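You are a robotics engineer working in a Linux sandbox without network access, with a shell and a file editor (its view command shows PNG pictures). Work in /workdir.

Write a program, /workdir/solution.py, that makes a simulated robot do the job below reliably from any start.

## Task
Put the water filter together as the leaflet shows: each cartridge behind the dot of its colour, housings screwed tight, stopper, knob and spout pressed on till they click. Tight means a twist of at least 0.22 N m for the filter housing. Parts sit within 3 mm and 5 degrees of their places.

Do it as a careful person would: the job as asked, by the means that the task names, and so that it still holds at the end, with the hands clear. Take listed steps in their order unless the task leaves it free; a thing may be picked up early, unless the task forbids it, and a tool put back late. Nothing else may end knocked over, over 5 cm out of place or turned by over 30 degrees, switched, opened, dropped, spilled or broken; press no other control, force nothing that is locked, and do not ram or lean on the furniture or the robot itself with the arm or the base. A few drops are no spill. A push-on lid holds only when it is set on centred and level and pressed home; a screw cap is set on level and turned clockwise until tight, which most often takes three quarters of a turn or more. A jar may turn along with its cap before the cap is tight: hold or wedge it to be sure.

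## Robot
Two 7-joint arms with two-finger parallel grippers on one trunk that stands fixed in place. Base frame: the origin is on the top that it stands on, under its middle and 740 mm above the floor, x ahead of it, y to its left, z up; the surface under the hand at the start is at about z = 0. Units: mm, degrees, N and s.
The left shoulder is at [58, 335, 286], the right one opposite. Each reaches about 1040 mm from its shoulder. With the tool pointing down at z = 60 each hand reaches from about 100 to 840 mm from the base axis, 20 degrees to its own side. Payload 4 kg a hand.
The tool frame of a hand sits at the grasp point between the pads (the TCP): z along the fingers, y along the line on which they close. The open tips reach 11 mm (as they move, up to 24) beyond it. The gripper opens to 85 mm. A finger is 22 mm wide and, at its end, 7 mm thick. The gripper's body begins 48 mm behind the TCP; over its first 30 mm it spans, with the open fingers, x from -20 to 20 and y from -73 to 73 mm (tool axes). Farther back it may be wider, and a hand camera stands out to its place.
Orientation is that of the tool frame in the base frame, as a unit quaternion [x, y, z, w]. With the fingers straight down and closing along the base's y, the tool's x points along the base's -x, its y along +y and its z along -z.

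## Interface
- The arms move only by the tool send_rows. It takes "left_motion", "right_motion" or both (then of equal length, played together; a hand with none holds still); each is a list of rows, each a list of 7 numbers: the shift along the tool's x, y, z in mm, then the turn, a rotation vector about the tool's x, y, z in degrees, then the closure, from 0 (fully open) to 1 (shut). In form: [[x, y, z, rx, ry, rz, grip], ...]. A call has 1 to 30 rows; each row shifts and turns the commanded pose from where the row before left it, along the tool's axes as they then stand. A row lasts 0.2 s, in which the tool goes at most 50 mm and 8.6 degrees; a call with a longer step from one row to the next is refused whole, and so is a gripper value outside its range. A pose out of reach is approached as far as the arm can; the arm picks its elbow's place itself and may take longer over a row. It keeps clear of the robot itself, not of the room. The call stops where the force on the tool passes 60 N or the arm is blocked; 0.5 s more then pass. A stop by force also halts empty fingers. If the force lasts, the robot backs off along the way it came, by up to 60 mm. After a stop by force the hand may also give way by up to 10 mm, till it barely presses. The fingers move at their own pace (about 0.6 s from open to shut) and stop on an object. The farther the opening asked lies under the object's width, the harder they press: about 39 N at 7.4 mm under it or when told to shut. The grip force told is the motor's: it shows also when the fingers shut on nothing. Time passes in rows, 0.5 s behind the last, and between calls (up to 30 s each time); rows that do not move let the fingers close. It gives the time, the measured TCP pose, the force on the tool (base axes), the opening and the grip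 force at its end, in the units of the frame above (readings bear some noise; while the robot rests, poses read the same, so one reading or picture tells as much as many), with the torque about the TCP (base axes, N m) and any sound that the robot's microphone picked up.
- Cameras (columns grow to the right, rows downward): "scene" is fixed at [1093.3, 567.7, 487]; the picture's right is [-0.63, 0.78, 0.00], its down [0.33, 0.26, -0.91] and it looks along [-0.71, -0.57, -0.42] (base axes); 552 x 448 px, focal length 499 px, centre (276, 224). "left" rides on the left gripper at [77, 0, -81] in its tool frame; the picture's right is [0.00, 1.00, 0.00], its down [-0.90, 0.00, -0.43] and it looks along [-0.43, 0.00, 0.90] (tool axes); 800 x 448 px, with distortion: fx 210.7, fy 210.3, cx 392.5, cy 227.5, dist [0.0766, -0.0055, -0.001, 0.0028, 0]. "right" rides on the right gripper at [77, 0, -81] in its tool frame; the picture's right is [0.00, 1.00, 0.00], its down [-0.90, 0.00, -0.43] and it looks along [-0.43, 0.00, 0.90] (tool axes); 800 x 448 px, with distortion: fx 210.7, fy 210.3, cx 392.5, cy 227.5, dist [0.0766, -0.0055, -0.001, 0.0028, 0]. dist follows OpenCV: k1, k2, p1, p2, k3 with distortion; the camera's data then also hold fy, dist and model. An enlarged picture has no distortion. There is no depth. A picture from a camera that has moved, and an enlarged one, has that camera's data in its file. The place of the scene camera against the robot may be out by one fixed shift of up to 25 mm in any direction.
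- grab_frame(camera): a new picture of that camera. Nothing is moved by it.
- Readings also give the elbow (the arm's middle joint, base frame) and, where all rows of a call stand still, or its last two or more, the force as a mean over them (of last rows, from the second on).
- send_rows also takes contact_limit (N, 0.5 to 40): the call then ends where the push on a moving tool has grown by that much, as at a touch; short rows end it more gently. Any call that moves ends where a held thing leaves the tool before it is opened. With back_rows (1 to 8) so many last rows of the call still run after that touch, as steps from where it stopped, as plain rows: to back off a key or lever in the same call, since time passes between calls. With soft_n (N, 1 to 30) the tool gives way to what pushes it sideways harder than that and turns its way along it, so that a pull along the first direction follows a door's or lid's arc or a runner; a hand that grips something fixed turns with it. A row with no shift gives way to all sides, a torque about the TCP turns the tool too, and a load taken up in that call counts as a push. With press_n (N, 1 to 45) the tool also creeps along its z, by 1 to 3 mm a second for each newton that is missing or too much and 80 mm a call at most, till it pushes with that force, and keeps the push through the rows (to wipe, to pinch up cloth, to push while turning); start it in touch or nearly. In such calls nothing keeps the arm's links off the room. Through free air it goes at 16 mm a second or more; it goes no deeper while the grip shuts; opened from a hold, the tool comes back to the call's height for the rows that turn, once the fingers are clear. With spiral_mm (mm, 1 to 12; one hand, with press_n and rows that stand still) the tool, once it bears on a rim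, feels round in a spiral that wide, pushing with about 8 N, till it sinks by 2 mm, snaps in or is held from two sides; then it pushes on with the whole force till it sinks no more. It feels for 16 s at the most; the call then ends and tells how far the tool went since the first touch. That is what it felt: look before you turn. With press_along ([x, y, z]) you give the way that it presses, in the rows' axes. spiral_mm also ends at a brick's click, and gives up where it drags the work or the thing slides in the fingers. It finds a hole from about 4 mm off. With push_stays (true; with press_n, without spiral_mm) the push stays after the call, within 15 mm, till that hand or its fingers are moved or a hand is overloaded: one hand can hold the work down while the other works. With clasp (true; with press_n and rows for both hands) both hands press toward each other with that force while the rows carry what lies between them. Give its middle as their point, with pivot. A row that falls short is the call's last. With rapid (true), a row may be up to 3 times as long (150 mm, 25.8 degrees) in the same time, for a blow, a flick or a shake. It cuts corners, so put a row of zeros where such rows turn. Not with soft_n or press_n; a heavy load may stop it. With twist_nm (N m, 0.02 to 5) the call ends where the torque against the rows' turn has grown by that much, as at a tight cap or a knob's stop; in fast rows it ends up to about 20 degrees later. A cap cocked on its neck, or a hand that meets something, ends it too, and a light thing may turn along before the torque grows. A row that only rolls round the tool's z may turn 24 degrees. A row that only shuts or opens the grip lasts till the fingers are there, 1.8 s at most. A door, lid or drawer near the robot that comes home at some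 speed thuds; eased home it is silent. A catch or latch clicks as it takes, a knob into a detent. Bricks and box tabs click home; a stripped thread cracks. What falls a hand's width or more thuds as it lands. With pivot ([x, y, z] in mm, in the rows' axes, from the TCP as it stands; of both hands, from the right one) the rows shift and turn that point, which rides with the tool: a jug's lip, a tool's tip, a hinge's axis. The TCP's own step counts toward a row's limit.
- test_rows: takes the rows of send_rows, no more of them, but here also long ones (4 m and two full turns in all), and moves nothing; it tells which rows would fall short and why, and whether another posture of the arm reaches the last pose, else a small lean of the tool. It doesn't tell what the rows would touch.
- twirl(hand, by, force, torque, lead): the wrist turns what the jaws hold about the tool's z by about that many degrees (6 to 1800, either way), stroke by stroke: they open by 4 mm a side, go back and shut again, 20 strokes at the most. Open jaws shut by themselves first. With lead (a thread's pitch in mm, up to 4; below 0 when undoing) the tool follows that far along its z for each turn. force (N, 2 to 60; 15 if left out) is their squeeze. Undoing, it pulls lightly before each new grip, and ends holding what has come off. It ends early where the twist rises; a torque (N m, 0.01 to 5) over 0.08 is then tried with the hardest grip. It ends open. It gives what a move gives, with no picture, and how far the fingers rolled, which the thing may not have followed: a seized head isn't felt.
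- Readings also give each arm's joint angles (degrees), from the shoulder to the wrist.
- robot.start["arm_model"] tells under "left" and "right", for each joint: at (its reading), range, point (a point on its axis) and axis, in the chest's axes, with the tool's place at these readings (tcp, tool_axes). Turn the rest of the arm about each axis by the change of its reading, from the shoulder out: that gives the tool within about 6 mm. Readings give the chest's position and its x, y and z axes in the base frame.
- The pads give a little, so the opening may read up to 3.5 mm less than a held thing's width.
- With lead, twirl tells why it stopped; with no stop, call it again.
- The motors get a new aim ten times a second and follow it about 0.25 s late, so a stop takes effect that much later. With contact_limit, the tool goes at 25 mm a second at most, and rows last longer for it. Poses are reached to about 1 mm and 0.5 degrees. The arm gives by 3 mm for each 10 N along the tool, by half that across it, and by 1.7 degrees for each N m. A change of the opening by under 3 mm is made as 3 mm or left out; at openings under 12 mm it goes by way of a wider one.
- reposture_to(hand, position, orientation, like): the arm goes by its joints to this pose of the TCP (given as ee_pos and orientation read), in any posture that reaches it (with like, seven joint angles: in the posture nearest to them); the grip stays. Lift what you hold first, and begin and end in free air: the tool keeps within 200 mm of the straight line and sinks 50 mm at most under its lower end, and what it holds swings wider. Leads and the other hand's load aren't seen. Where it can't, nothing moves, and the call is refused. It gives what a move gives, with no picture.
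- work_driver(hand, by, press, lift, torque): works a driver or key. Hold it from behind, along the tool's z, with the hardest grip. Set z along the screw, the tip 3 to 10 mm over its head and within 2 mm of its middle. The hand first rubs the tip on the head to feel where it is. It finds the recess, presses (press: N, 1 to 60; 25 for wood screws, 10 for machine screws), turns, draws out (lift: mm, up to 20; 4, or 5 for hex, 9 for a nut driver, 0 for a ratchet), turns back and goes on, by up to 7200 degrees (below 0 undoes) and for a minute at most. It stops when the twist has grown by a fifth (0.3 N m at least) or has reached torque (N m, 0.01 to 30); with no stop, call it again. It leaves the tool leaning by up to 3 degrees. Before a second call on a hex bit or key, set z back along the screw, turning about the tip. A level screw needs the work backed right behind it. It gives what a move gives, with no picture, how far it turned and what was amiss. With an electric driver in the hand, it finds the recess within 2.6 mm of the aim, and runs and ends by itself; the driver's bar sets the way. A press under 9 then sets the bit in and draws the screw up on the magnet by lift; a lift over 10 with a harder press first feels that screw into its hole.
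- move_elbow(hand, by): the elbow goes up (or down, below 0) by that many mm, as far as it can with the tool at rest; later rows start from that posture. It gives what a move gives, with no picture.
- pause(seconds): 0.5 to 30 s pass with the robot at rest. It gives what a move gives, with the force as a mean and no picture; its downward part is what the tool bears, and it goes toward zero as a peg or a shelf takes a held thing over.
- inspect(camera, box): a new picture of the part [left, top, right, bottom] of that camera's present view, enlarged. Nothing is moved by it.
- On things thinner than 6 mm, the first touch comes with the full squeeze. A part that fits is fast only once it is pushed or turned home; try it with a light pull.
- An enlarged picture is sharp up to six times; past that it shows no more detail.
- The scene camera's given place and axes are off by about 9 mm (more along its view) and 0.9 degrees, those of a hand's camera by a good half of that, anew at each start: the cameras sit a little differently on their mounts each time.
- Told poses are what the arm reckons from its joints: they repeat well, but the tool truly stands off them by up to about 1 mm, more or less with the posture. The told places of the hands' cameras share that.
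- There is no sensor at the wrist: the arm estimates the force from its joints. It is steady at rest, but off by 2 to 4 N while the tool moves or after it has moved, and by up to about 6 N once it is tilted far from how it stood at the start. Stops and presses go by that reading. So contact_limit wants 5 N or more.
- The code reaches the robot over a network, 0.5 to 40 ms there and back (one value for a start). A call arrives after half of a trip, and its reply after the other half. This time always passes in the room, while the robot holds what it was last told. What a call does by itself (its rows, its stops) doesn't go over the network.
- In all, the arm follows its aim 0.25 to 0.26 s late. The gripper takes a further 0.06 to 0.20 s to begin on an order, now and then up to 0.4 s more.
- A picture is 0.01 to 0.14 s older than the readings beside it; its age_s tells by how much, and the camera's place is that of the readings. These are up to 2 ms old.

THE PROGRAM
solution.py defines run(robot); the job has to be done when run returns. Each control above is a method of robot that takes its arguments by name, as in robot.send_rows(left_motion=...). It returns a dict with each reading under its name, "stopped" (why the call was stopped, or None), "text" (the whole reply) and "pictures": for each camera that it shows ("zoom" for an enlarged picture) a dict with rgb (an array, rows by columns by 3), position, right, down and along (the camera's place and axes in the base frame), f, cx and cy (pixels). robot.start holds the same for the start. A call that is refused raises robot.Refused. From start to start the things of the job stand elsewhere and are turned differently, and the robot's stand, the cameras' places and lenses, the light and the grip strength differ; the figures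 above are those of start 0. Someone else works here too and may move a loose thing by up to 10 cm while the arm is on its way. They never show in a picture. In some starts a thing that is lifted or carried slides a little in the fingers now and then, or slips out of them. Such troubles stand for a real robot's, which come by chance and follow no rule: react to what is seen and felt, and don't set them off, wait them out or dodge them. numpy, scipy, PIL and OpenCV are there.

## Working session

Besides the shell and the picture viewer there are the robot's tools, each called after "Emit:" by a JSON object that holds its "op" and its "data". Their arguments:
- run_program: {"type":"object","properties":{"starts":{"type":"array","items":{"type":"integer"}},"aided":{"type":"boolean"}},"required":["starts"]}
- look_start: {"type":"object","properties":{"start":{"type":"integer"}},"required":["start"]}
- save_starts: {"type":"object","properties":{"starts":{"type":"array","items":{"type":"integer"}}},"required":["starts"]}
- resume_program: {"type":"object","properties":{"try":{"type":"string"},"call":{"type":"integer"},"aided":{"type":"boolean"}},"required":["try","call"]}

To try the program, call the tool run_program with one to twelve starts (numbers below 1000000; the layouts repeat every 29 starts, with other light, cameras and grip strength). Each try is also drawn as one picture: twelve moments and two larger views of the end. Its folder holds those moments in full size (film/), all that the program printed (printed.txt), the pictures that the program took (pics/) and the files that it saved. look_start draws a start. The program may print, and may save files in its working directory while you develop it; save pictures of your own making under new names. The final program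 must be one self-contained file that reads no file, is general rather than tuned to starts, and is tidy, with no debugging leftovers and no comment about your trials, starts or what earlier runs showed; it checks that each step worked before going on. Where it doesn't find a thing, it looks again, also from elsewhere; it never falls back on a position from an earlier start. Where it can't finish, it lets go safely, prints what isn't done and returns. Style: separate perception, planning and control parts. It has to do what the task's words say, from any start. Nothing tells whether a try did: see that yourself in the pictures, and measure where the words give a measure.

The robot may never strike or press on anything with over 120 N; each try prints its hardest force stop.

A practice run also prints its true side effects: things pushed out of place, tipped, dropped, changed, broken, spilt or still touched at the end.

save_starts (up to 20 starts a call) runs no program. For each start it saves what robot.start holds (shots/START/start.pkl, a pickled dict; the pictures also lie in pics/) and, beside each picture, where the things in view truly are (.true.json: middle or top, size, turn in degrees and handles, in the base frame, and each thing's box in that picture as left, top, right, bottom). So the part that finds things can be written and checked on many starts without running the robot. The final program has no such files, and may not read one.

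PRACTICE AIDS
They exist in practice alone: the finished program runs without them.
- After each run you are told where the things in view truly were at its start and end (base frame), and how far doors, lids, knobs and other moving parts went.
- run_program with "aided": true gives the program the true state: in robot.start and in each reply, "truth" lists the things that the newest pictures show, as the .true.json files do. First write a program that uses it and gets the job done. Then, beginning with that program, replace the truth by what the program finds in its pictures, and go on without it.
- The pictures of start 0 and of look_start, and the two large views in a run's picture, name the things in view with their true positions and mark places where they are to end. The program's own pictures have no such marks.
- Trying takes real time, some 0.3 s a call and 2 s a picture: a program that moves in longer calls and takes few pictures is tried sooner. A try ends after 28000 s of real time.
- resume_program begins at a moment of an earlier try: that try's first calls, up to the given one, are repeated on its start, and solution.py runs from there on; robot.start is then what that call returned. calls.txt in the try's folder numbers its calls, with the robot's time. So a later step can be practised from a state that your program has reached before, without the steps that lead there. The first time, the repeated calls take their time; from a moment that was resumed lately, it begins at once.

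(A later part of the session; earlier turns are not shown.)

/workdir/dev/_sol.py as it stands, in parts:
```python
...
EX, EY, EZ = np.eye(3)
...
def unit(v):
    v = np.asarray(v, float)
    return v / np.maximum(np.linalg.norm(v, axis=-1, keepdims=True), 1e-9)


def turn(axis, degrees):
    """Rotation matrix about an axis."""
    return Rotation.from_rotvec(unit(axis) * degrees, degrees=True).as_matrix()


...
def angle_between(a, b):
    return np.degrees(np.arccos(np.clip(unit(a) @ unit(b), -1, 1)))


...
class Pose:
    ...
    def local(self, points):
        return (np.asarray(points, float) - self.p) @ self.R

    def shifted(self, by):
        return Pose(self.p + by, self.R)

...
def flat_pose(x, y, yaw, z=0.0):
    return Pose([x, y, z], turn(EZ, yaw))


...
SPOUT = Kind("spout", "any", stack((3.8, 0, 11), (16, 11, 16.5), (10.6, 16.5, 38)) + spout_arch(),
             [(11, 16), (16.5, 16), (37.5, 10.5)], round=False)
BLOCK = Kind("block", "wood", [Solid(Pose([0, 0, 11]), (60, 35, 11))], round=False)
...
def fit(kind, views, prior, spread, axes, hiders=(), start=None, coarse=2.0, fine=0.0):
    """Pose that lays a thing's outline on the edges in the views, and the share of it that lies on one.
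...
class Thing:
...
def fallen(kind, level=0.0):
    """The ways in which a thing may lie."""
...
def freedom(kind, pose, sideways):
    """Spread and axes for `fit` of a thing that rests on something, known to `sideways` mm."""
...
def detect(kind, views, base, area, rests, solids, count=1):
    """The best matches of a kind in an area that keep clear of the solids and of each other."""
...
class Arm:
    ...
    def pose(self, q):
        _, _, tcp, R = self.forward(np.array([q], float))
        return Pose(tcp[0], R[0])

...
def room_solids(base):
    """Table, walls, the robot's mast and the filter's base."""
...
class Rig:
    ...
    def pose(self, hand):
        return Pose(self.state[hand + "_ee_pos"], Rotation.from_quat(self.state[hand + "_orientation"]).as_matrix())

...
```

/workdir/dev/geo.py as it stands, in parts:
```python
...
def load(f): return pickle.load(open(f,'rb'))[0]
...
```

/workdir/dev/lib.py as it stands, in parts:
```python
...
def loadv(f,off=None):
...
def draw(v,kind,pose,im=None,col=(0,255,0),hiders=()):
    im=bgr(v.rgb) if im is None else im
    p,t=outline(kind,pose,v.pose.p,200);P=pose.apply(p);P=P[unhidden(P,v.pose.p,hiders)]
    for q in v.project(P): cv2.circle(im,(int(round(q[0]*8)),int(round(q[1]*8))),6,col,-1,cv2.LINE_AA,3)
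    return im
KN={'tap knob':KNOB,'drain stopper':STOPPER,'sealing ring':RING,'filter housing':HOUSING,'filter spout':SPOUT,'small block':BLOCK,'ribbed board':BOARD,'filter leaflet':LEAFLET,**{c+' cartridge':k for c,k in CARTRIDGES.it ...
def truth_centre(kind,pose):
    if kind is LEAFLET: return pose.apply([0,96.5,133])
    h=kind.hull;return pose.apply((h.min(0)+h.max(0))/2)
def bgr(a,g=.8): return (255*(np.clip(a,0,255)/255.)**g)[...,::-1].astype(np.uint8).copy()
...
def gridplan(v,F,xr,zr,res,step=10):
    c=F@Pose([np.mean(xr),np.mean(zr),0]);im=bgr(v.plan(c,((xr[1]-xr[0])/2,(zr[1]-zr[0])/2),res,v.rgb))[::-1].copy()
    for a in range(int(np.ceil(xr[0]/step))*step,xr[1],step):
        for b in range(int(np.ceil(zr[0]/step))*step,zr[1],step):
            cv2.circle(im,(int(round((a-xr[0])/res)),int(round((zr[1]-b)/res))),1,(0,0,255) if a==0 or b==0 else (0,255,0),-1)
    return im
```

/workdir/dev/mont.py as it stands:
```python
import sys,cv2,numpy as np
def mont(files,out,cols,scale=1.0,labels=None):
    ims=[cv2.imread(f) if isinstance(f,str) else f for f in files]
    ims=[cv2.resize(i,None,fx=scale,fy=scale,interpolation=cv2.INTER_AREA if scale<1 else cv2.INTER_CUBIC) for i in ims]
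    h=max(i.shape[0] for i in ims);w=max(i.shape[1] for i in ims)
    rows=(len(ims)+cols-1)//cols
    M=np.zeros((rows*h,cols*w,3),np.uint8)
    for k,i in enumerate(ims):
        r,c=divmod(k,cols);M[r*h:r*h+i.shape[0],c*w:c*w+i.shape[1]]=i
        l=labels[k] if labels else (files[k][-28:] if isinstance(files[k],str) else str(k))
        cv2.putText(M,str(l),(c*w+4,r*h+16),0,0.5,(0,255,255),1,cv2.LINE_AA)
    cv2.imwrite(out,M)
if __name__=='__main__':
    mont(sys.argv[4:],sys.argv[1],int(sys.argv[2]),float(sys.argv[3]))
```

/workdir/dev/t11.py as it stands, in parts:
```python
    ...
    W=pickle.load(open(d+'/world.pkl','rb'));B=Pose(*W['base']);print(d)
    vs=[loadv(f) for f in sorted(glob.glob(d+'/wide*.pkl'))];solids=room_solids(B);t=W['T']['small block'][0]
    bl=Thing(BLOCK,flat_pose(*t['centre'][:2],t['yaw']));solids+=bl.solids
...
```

View /workdir/dev/o/m.png

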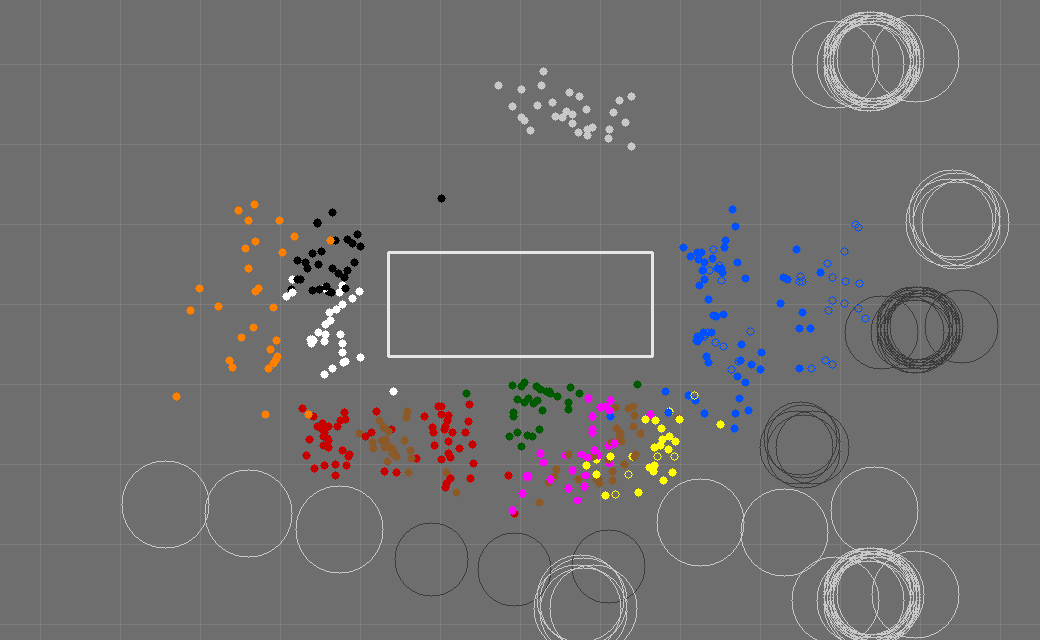

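View /workdir/dev/o/l1.png

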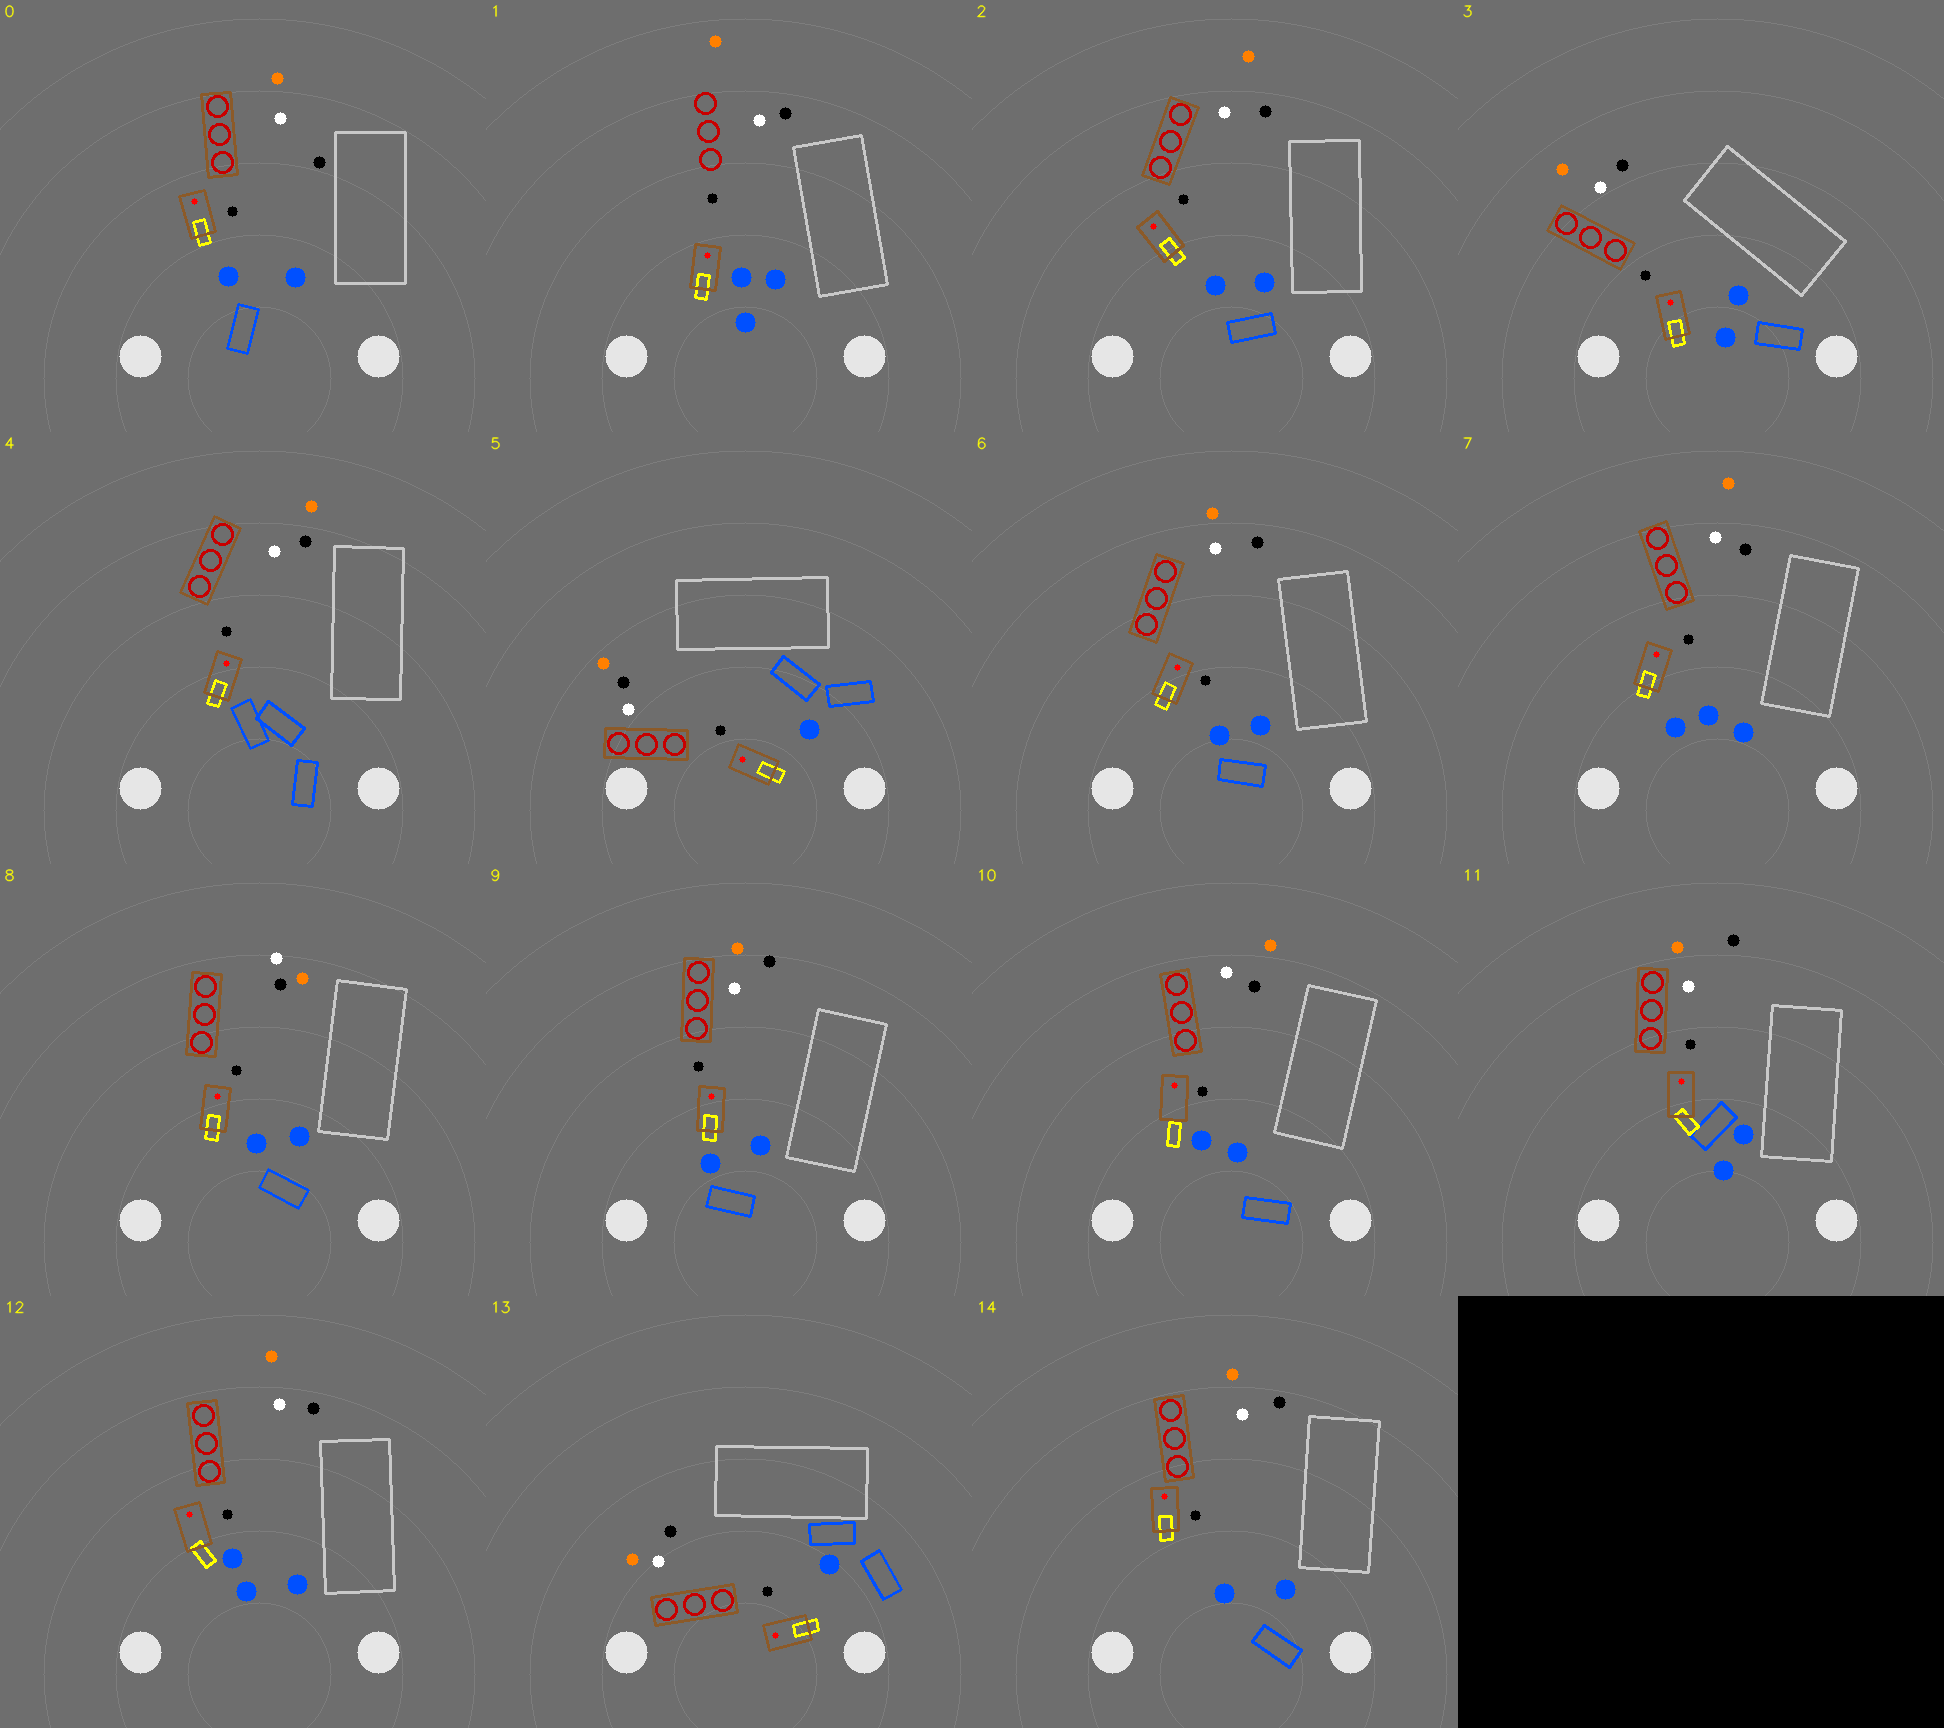

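```bash
cd /workdir; cat > dev/t12.py <<'E'
import sys;sys.path.insert(0,'dev')
from lib import *
ims=[]
for s in (31,37,42,43,51):
    d=f'runs/012_start{s}';W=pickle.load(open(d+'/world.pkl','rb'));T=W['T']['filter spout'][0]
    if T['tilt']>5: continue
    P=flat_pose(0,0,T['yaw']);P=P.shifted(T['centre']-truth_centre(SPOUT,P));P.p[2]=11
    cv=[loadv(d+'/filter_spout_0_%d'%i) for i in(0,1)]
    P,q=fit(SPOUT,cv,P,*freedom(SPOUT,P,2),fine=.25)
    for v in cv:
        e=unit(P.local(v.pose.p)-[20,0,70]);print(s,q,e)
        if abs(e[1])>.45: ims.append(gridplan(v,P@Pose([0,0,0],turn(EX,90)),(-22,56),(5,130),.2,10))
mont(ims[:4],'dev/o/m.png',4,1)
E
python3 dev/t12.py; python3 -c "
import pickle;s=pickle.load(open('shots/0/start.pkl','rb'));print(s['arm_model']['left']['range'])"; grep -h -i -A3 "twir" runs/01[01]*/printed.txt | cut -c1-420 | head -20
```

```text
31 0.673088788986206 [-0.12  0.27  0.96]
31 0.673088788986206 [-0.16  0.36  0.92]
37 0.7395163774490356 [-0.18  0.2   0.96]
37 0.7395163774490356 [-0.24  0.27  0.93]
42 0.6622052788734436 [-0.22 -0.21  0.95]
42 0.6622052788734436 [-0.3  -0.28  0.91]
43 0.6891584396362305 [-0.26  0.17  0.95]
43 0.6891584396362305 [-0.34  0.22  0.91]
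51 0.6701008081436157 [-0.28  0.02  0.96]
51 0.6701008081436157 [-0.3   0.02  0.95]
[[-175.0, 175.0], [-126.0, 126.0], [-175.0, 175.0], [2.0, 145.0], [-175.0, 175.0], [-117.0, 117.0], [-175.0, 175.0]]
  189 twir r [470.0, 187.9, 168.8] F[3.7, 0.3, 0.2] Mz0.0 w48.7/0.0 {'by': 1000, 'force': 40, 'torque': 0.3, 'lead': 3} the twist at the wrist rose to the torque asked for {'fingers rolled': 699.0, 'strokes': 6}
TRUTH filter housing [([370.0, -37.0, 62.0], 0, -158.0), ([237.0, 39.0, 62.0], 0, -143.0), ([-114.0, 15.0, 96.0], 0, -171.0)]
  201 twir r [469.9, 187.8, 168.8] F[2.1, 1.0, 2.1] Mz0.1 w48.7/0.1 {'by': 1000, 'force': 40, 'torque': 0.3, 'lead': 3} the twist at the wrist rose to the torque asked for {'fingers rolled': 1.0, 'strokes': 2}
TRUTH filter housing [([370.0, -37.0, 62.0], 0, -158.0), ([237.0, 39.0, 62.0], 0, -143.0), ([-114.0, 15.0, 96.0], 0, -170.0)]
  214 twir r [469.6, 187.5, 168.9] F[2.4, -0.4, 1.0] Mz0.14 w48.7/0.1 {'by': 90, 'force': 40, 'torque': 0.45, 'lead': 3} the twist at the wrist rose to the torque asked for {'fingers rolled': 1.0, 'strokes': 2}
TRUTH filter housing [([370.0, -37.0, 62.0], 0, -158.0), ([237.0, 39.0, 62.0], 0, -143.0), ([-114.0, 15.0, 96.0], 0, -171.0)]
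  227 twir r [469.8, 187.6, 168.9] F[2.1, 0.9, 0.7] Mz0.02 w48.7/0.1 {'by': 90, 'force': 40, 'torque': 0.6, 'lead': 3} the twist at the wrist rose to the torque asked for {'fingers rolled': 1.0, 'strokes': 2}
TRUTH filter housing [([370.0, -37.0, 62.0], 0, -158.0), ([237.0, 39.0, 62.0], 0, -143.0), ([-114.0, 15.0, 96.0], 0, -168.0)]
  240 twir r [469.8, 187.7, 169.1] F[1.3, 1.5, 1.2] Mz0.2 w48.7/0.1 {'by': 90, 'force': 40, 'torque': 0.8, 'lead': 3} the twist at the wrist rose to the torque asked for {'fingers rolled': 10.0, 'strokes': 2}
TRUTH filter housing [([370.0, -37.0, 62.0], 0, -158.0), ([237.0, 39.0, 62.0], 0, -143.0), ([-114.0, 15.0, 96.0], 0, -169.0)]
  250 twir r [468.9, 190.2, 169.6] F[1.8, 0.1, -0.2] Mz0.04 w49.6/0.1 {'by': 90, 'force': 40, 'torque': 1.0, 'lead': 3}  {'fingers rolled': 90.0, 'strokes': 2}
TRUTH filter housing [([370.0, -37.0, 62.0], 0, -158.0), ([237.0, 39.0, 62.0], 0, -143.0), ([-114.0, 15.0, 96.0], 0, -172.0)]
  267 twir r [470.2, 185.3, 171.0] F[1.9, 0.4, 1.0] Mz0.06 w48.7/0.0 {'by': 90, 'force': 40, 'torque': 1.3, 'lead': 3}  {'fingers rolled': 90.0, 'strokes': 2}
TRUTH filter housing [([370.0, -37.0, 62.0], 0, -158.0), ([237.0, 39.0, 62.0], 0, -143.0), ([-114.0, 15.0, 96.0], 0, -172.0)]
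  290 twir r [470.1, 188.1, 172.6] F[-0.2, 1.0, 0.7] Mz0.05 w48.7/0.0 {'by': 90, 'force': 40, 'torque': 1.7, 'lead': 3}  {'fingers rolled': 90.0, 'strokes': 2}
TRUTH filter housing [([370.0, -37.0, 62.0], 0, -158.0), ([237.0, 39.0, 62.0], 0, -143.0), ([-114.0, 15.0, 96.0], 0, -172.0)]
  305 twir r [470.0, 187.6, 173.4] F[0.6, 0.6, -0.7] Mz0.12 w48.4/0.0 {'by': 90, 'force': 40, 'torque': 2.2, 'lead': 3}  {'fingers rolled': 90.0, 'strokes': 2}
TRUTH filter housing [([370.0, -37.0, 62.0], 0, -158.0), ([237.0, 39.0, 62.0], 0, -143.0), ([-114.0, 15.0, 96.0], 0, -172.0)]
===== filter housing 1
  328 send r [408.6, 121.9, 188.2] F[0.2, 1.1, 0.5] Mz0.18 w33.1/38.3 {'contact_limit': 8}  Traceback (most recent call last):
  File "/workdir/dev/t12.py", line 13, in <module>
    mont(ims[:4],'dev/o/m.png',4,1)
    ~~~~^^^^^^^^^^^^^^^^^^^^^^^^^^^
  File "/workdir/dev/mont.py", line 5, in mont
    h=max(i.shape[0] for i in ims);w=max(i.shape[1] for i in ims)
ValueError: max() iterable argument is empty
```

View /workdir/dev/o/m.png

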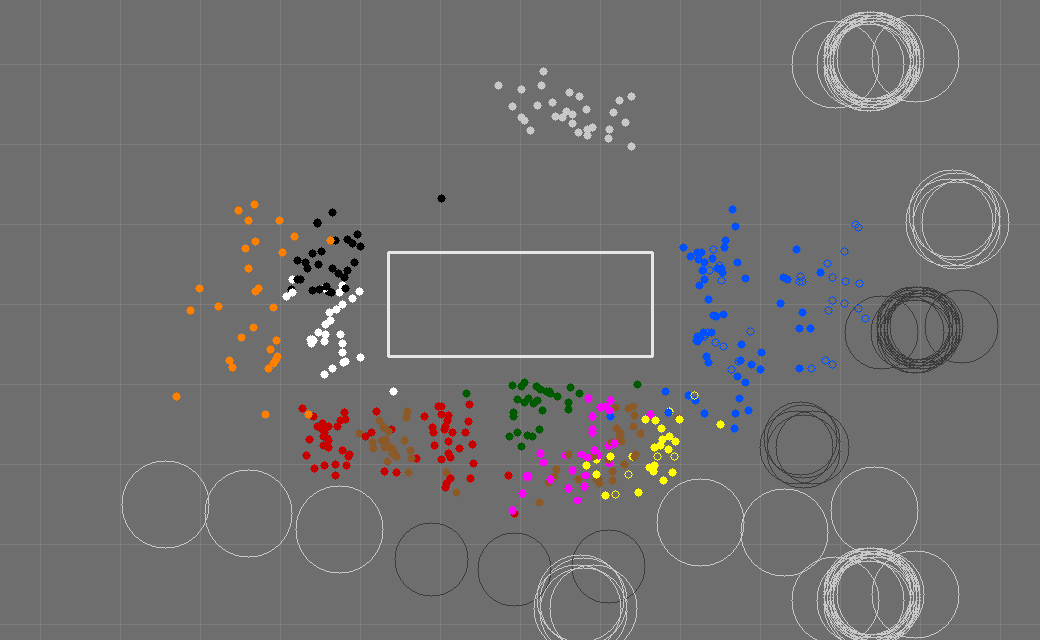

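```bash
cd /workdir; cat > dev/t12.py <<'E'
import sys;sys.path.insert(0,'dev')
from lib import *
import os
ims=[]
for s in (45,41,56):
    d=f'runs/012_start{s}';W=pickle.load(open(d+'/world.pkl','rb'));B=Pose(*W['base']);T=W['T']['filter spout'][0]
    t=W['T']['small block'][0];bl=Thing(BLOCK,flat_pose(*t['centre'][:2],t['yaw']));solids=room_solids(B)+bl.solids
    f=f'dev/o/sp{s}.pkl'
    if not os.path.exists(f):
        vs=[loadv(f) for f in sorted(glob.glob(d+'/wide*.pkl'))];c=B.local(T['centre'])[:2]
        P=detect(SPOUT,vs,B,[c-59,c+59],fallen(SPOUT),solids)[0].pose;pickle.dump((P.p,P.R),open(f,'wb'))
    P=Pose(*pickle.load(open(f,'rb')))
    cv=[loadv(d+'/filter_spout_0_%d'%i) for i in(0,1)]
    P,q=fit(SPOUT,cv,P,*freedom(SPOUT,P,3),solids,fine=.25)
    print(s,q,truth_centre(SPOUT,P)-T['centre'],T['tilt'],angle_between(P.z,EZ))
    v=cv[0];print(unit(P.local(v.pose.p)-[20,0,70]))
    v2=replace(v,rgb=draw(v,SPOUT,P,bgr(v.rgb,1))[...,::-1].astype(np.float32))
    ims.append(gridplan(v2,P@Pose([0,0,0],turn(EX,90)),(-24,56),(-5,130),.18,1000))
mont(ims[:4],'dev/o/m.png',3,1)
E
python3 dev/t12.py
```

```text
45 0.5604090690612793 [ 1.31 -0.02 -1.59] 96 97.94777474112264
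[ 0.26  0.92 -0.28]
41 0.5056797862052917 [-1.79  1.19 -0.87] 98 96.65278566160123
[0.51 0.84 0.17]
56 0.36722153425216675 [-3.03 -0.17 -1.45] 98 97.24293187286854
[0.49 0.86 0.17]
```

View /workdir/dev/o/m.png

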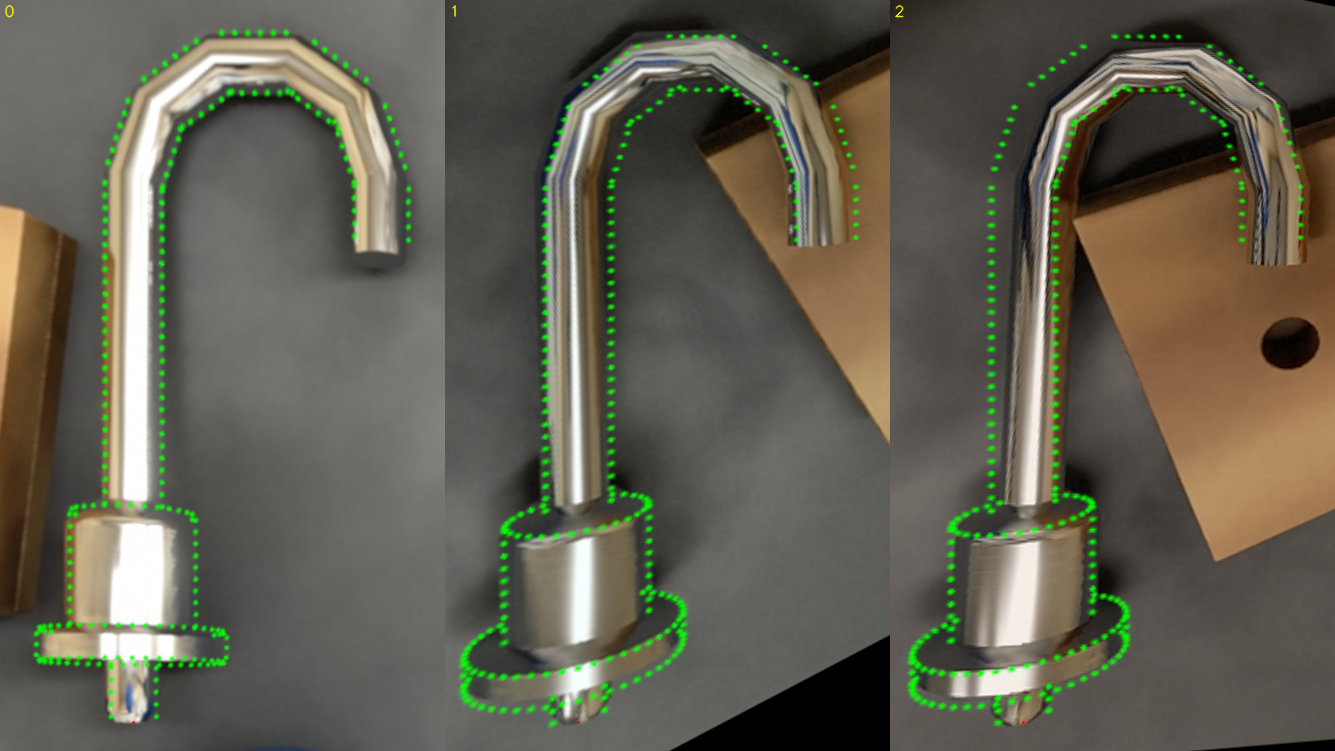

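```bash
cd /workdir; grep -h -B3 -A1 "heard" runs/0*/printed.txt | cut -c1-260 | head -40; grep -h "spiral" runs/0*/printed.txt | cut -c1-520 | head -5; grep -h -i "short\|reach\|limit of" runs/0*/printed.txt | cut -c1-400 | head -5; python3 - <<'E'
import pickle
s=pickle.load(open('shots/0/start.pkl','rb'));print(list(s.keys()))
E
```

```text
  67 send l [258.0, 46.3, 61.3] F[-0.4, -0.5, 1.9] Mz-0.12 w28.7/37.7 {'contact_limit': 8} stopped in row 9 (left hand): the force on the tool changed by as much as was asked; the commanded pose now li 
TRUTH tap knob [([135.0, -36.0, 42.0], 1, -19.0), ([135.0, -36.0, 42.0], 1, -19.0)]
  69 send l [258.2, 46.0, 61.1] F[-0.6, 0.6, 14.0] Mz-0.16 w28.7/38.0 {'press_n': 15}  
  71 send l [258.1, 46.3, 60.1] F[-2.4, 3.0, 27.6] Mz-0.15 w28.7/38.0 {'press_n': 30}  {'heard': 'snap'}
  72 send l [258.4, 45.6, 53.6] F[-2.6, 4.5, 43.6] Mz0.0 w28.7/37.5 {'press_n': 45}  
--
  106 send r [397.2, 196.9, 62.4] F[1.4, 1.3, 2.8] Mz0.11 w17.1/38.3 {'contact_limit': 8} stopped in row 9 (right hand): the force on the tool changed by as much as was asked; the commanded pose now l 
TRUTH drain stopper [([-70.0, -43.0, 35.0], 0, -148.0), ([-70.0, -43.0, 35.0], 0, -148.0)]
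  108 send r [397.2, 197.3, 62.2] F[-1.4, -3.2, 14.6] Mz0.11 w17.1/38.2 {'press_n': 15}  
  110 send r [397.0, 196.9, 60.9] F[-5.4, -10.1, 29.7] Mz0.08 w17.1/38.6 {'press_n': 30}  {'heard': 'snap'}
  112 send r [398.5, 199.2, 54.4] F[-7.3, -13.3, 45.7] Mz0.1 w17.7/37.7 {'press_n': 45}  
--
['time: 46.1', "right joints allow a turn about the tool's z of: [360.0, -70.0]", 'the right tool went since the first touch: [3.6, 1.8, 0.1]']
TRUTH filter spout [([150.0, 29.0, 83.0], 2, -135.0), ([150.0, 29.0, 83.0], 2, -135.0)]
  48 send r [301.8, -0.1, 132.6] F[-4.4, -2.4, 15.5] Mz0.02 w9.9/38.2 {'press_n': 16, 'soft_n': 3}  
  49 send r [300.0, -0.9, 131.6] F[-5.5, -4.9, 18.4] Mz0.02 w9.9/37.7 {'press_n': 20, 'soft_n': 3}  {'heard': 'snap'}
TRUTH filter spout [([152.0, 28.0, 81.0], 0, -135.0), ([152.0, 28.0, 81.0], 0, -135.0)]
--
  90 send r [397.7, 197.8, 72.8] F[-0.7, -0.8, 11.6] Mz0.16 w0.0/27.9 {'press_n': 12, 'soft_n': 3}  
  91 send r [397.9, 197.9, 72.7] F[-2.1, -2.0, 16.0] Mz0.15 w0.0/27.7 {'press_n': 16, 'soft_n': 3}  
  93 send r [397.7, 198.1, 72.6] F[-2.0, -2.3, 19.5] Mz0.14 w0.0/28.1 {'press_n': 20, 'soft_n': 3}  
  94 send r [397.3, 197.2, 72.1] F[-2.8, -1.7, 23.6] Mz0.13 w0.0/27.9 {'press_n': 24, 'soft_n': 3}  {'heard': 'snap'}
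  95 send r [397.3, 197.1, 72.0] F[-2.7, -1.2, 27.2] Mz0.13 w0.0/27.3 {'press_n': 28, 'soft_n': 3}  
  46 send r [302.7, 0.4, 133.2] F[-6.8, -1.8, 8.5] Mz0.07 w9.9/38.2 {'press_n': 12, 'spiral_mm': 5}  {'the right tool went since the first touch': [3.6, 1.8, 0.1]}
  84 send r [397.0, 195.9, 60.5] F[1.0, 2.2, 1.4] Mz0.0 w17.7/37.6 {'press_n': 10, 'spiral_mm': 5} stopped in row 3 (right hand): it sank and bears again, or is held from two sides; the commanded pose is now the measured one {'the right tool went since the first touch': [-1.0, -0.9, 0.2]}
{'stopped': None, 'text': 'left hand would fall short: row 1 (row 1: joint 4 at its end (1 is at the shoulder); short by 375.0 mm and 0.0 degrees; no clear posture reaches the last pose from here)', 'left hand would fall short': 'row 1 (row 1: joint 4 at its end (1 is at the shoulder); short by 375.0 mm and 0.0 degrees; no clear posture reaches the last pose from here)', 'truth': [{'name': 'sealin
t 4.5 left [416.8, -8.1, 220.2] F [0.3, 1.0, -0.2] M [-0.02, 0.09, -0.01] w 85.1 0.0 stop stopped in row 6 (right hand): the arm was blocked (hand on the other arm); the commanded pose is now the measured one {'left hand out of reach, approached as far as the arm can': 'row 6 (row 6: the arm would meet the other arm; short by 11.0 mm and 0.0 degrees)', "left joints allow a turn about the tool's z 
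t 6.5 left [422.1, -6.2, 218.8] F [-1.7, 3.5, 0.1] M [-0.37, -0.45, -0.04] w 85.1 0.0 stop None {'left hand out of reach, approached as far as the arm can': 'row 2 (row 2: the arm would meet the other arm; short by 8.0 mm and 8.0 degrees)', "left joints allow a turn about the tool's z of": [60.0, -10.0], 'the right upper arm leant on something, up to 30 N': '', 'hardest press of base, trunk or arm
t 10.8 left [466.9, 21.1, 201.0] F [0.5, 0.0, 0.2] M [0.08, 0.11, 0.0] w 85.1 0.1 stop None {'left hand out of reach, approached as far as the arm can': 'row 11 (row 11: joint 6, 7 at its end (1 is at the shoulder); short by 3.0 mm and 4.0 degrees)', "left joints allow a turn about the tool's z of": [0.0, -360.0], 'the right upper arm leant on something, up to 32 N': '', 'hardest press of base, tr
t 12.5 left [466.4, 17.4, 199.8] F [0.5, -0.7, 0.3] M [0.26, 0.05, -0.14] w 85.1 0.1 stop None {'left hand out of reach, approached as far as the arm can': 'row 1 (row 1: joint 6, 7 at its end (1 is at the shoulder); short by 16.0 mm and 5.0 degrees)', "left joints allow a turn about the tool's z of": [0.0, -360.0], 'the right upper arm leant on something, up to 7 N': '', 'hardest press of base, t
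['stopped', 'text', 'time', 'left_ee_pos', 'left_orientation', 'left_contact_force', 'left_moment', 'left_gripper_width', 'left_gripper_force', 'left_joint angles', 'left_elbow', 'right_ee_pos', 'right_orientation', 'right_contact_force', 'right_moment', 'right_gripper_width', 'right_gripper_force', 'right_joint angles', 'right_elbow', 'chest position', 'chest axes', 'pictures', 'arm_model']
```

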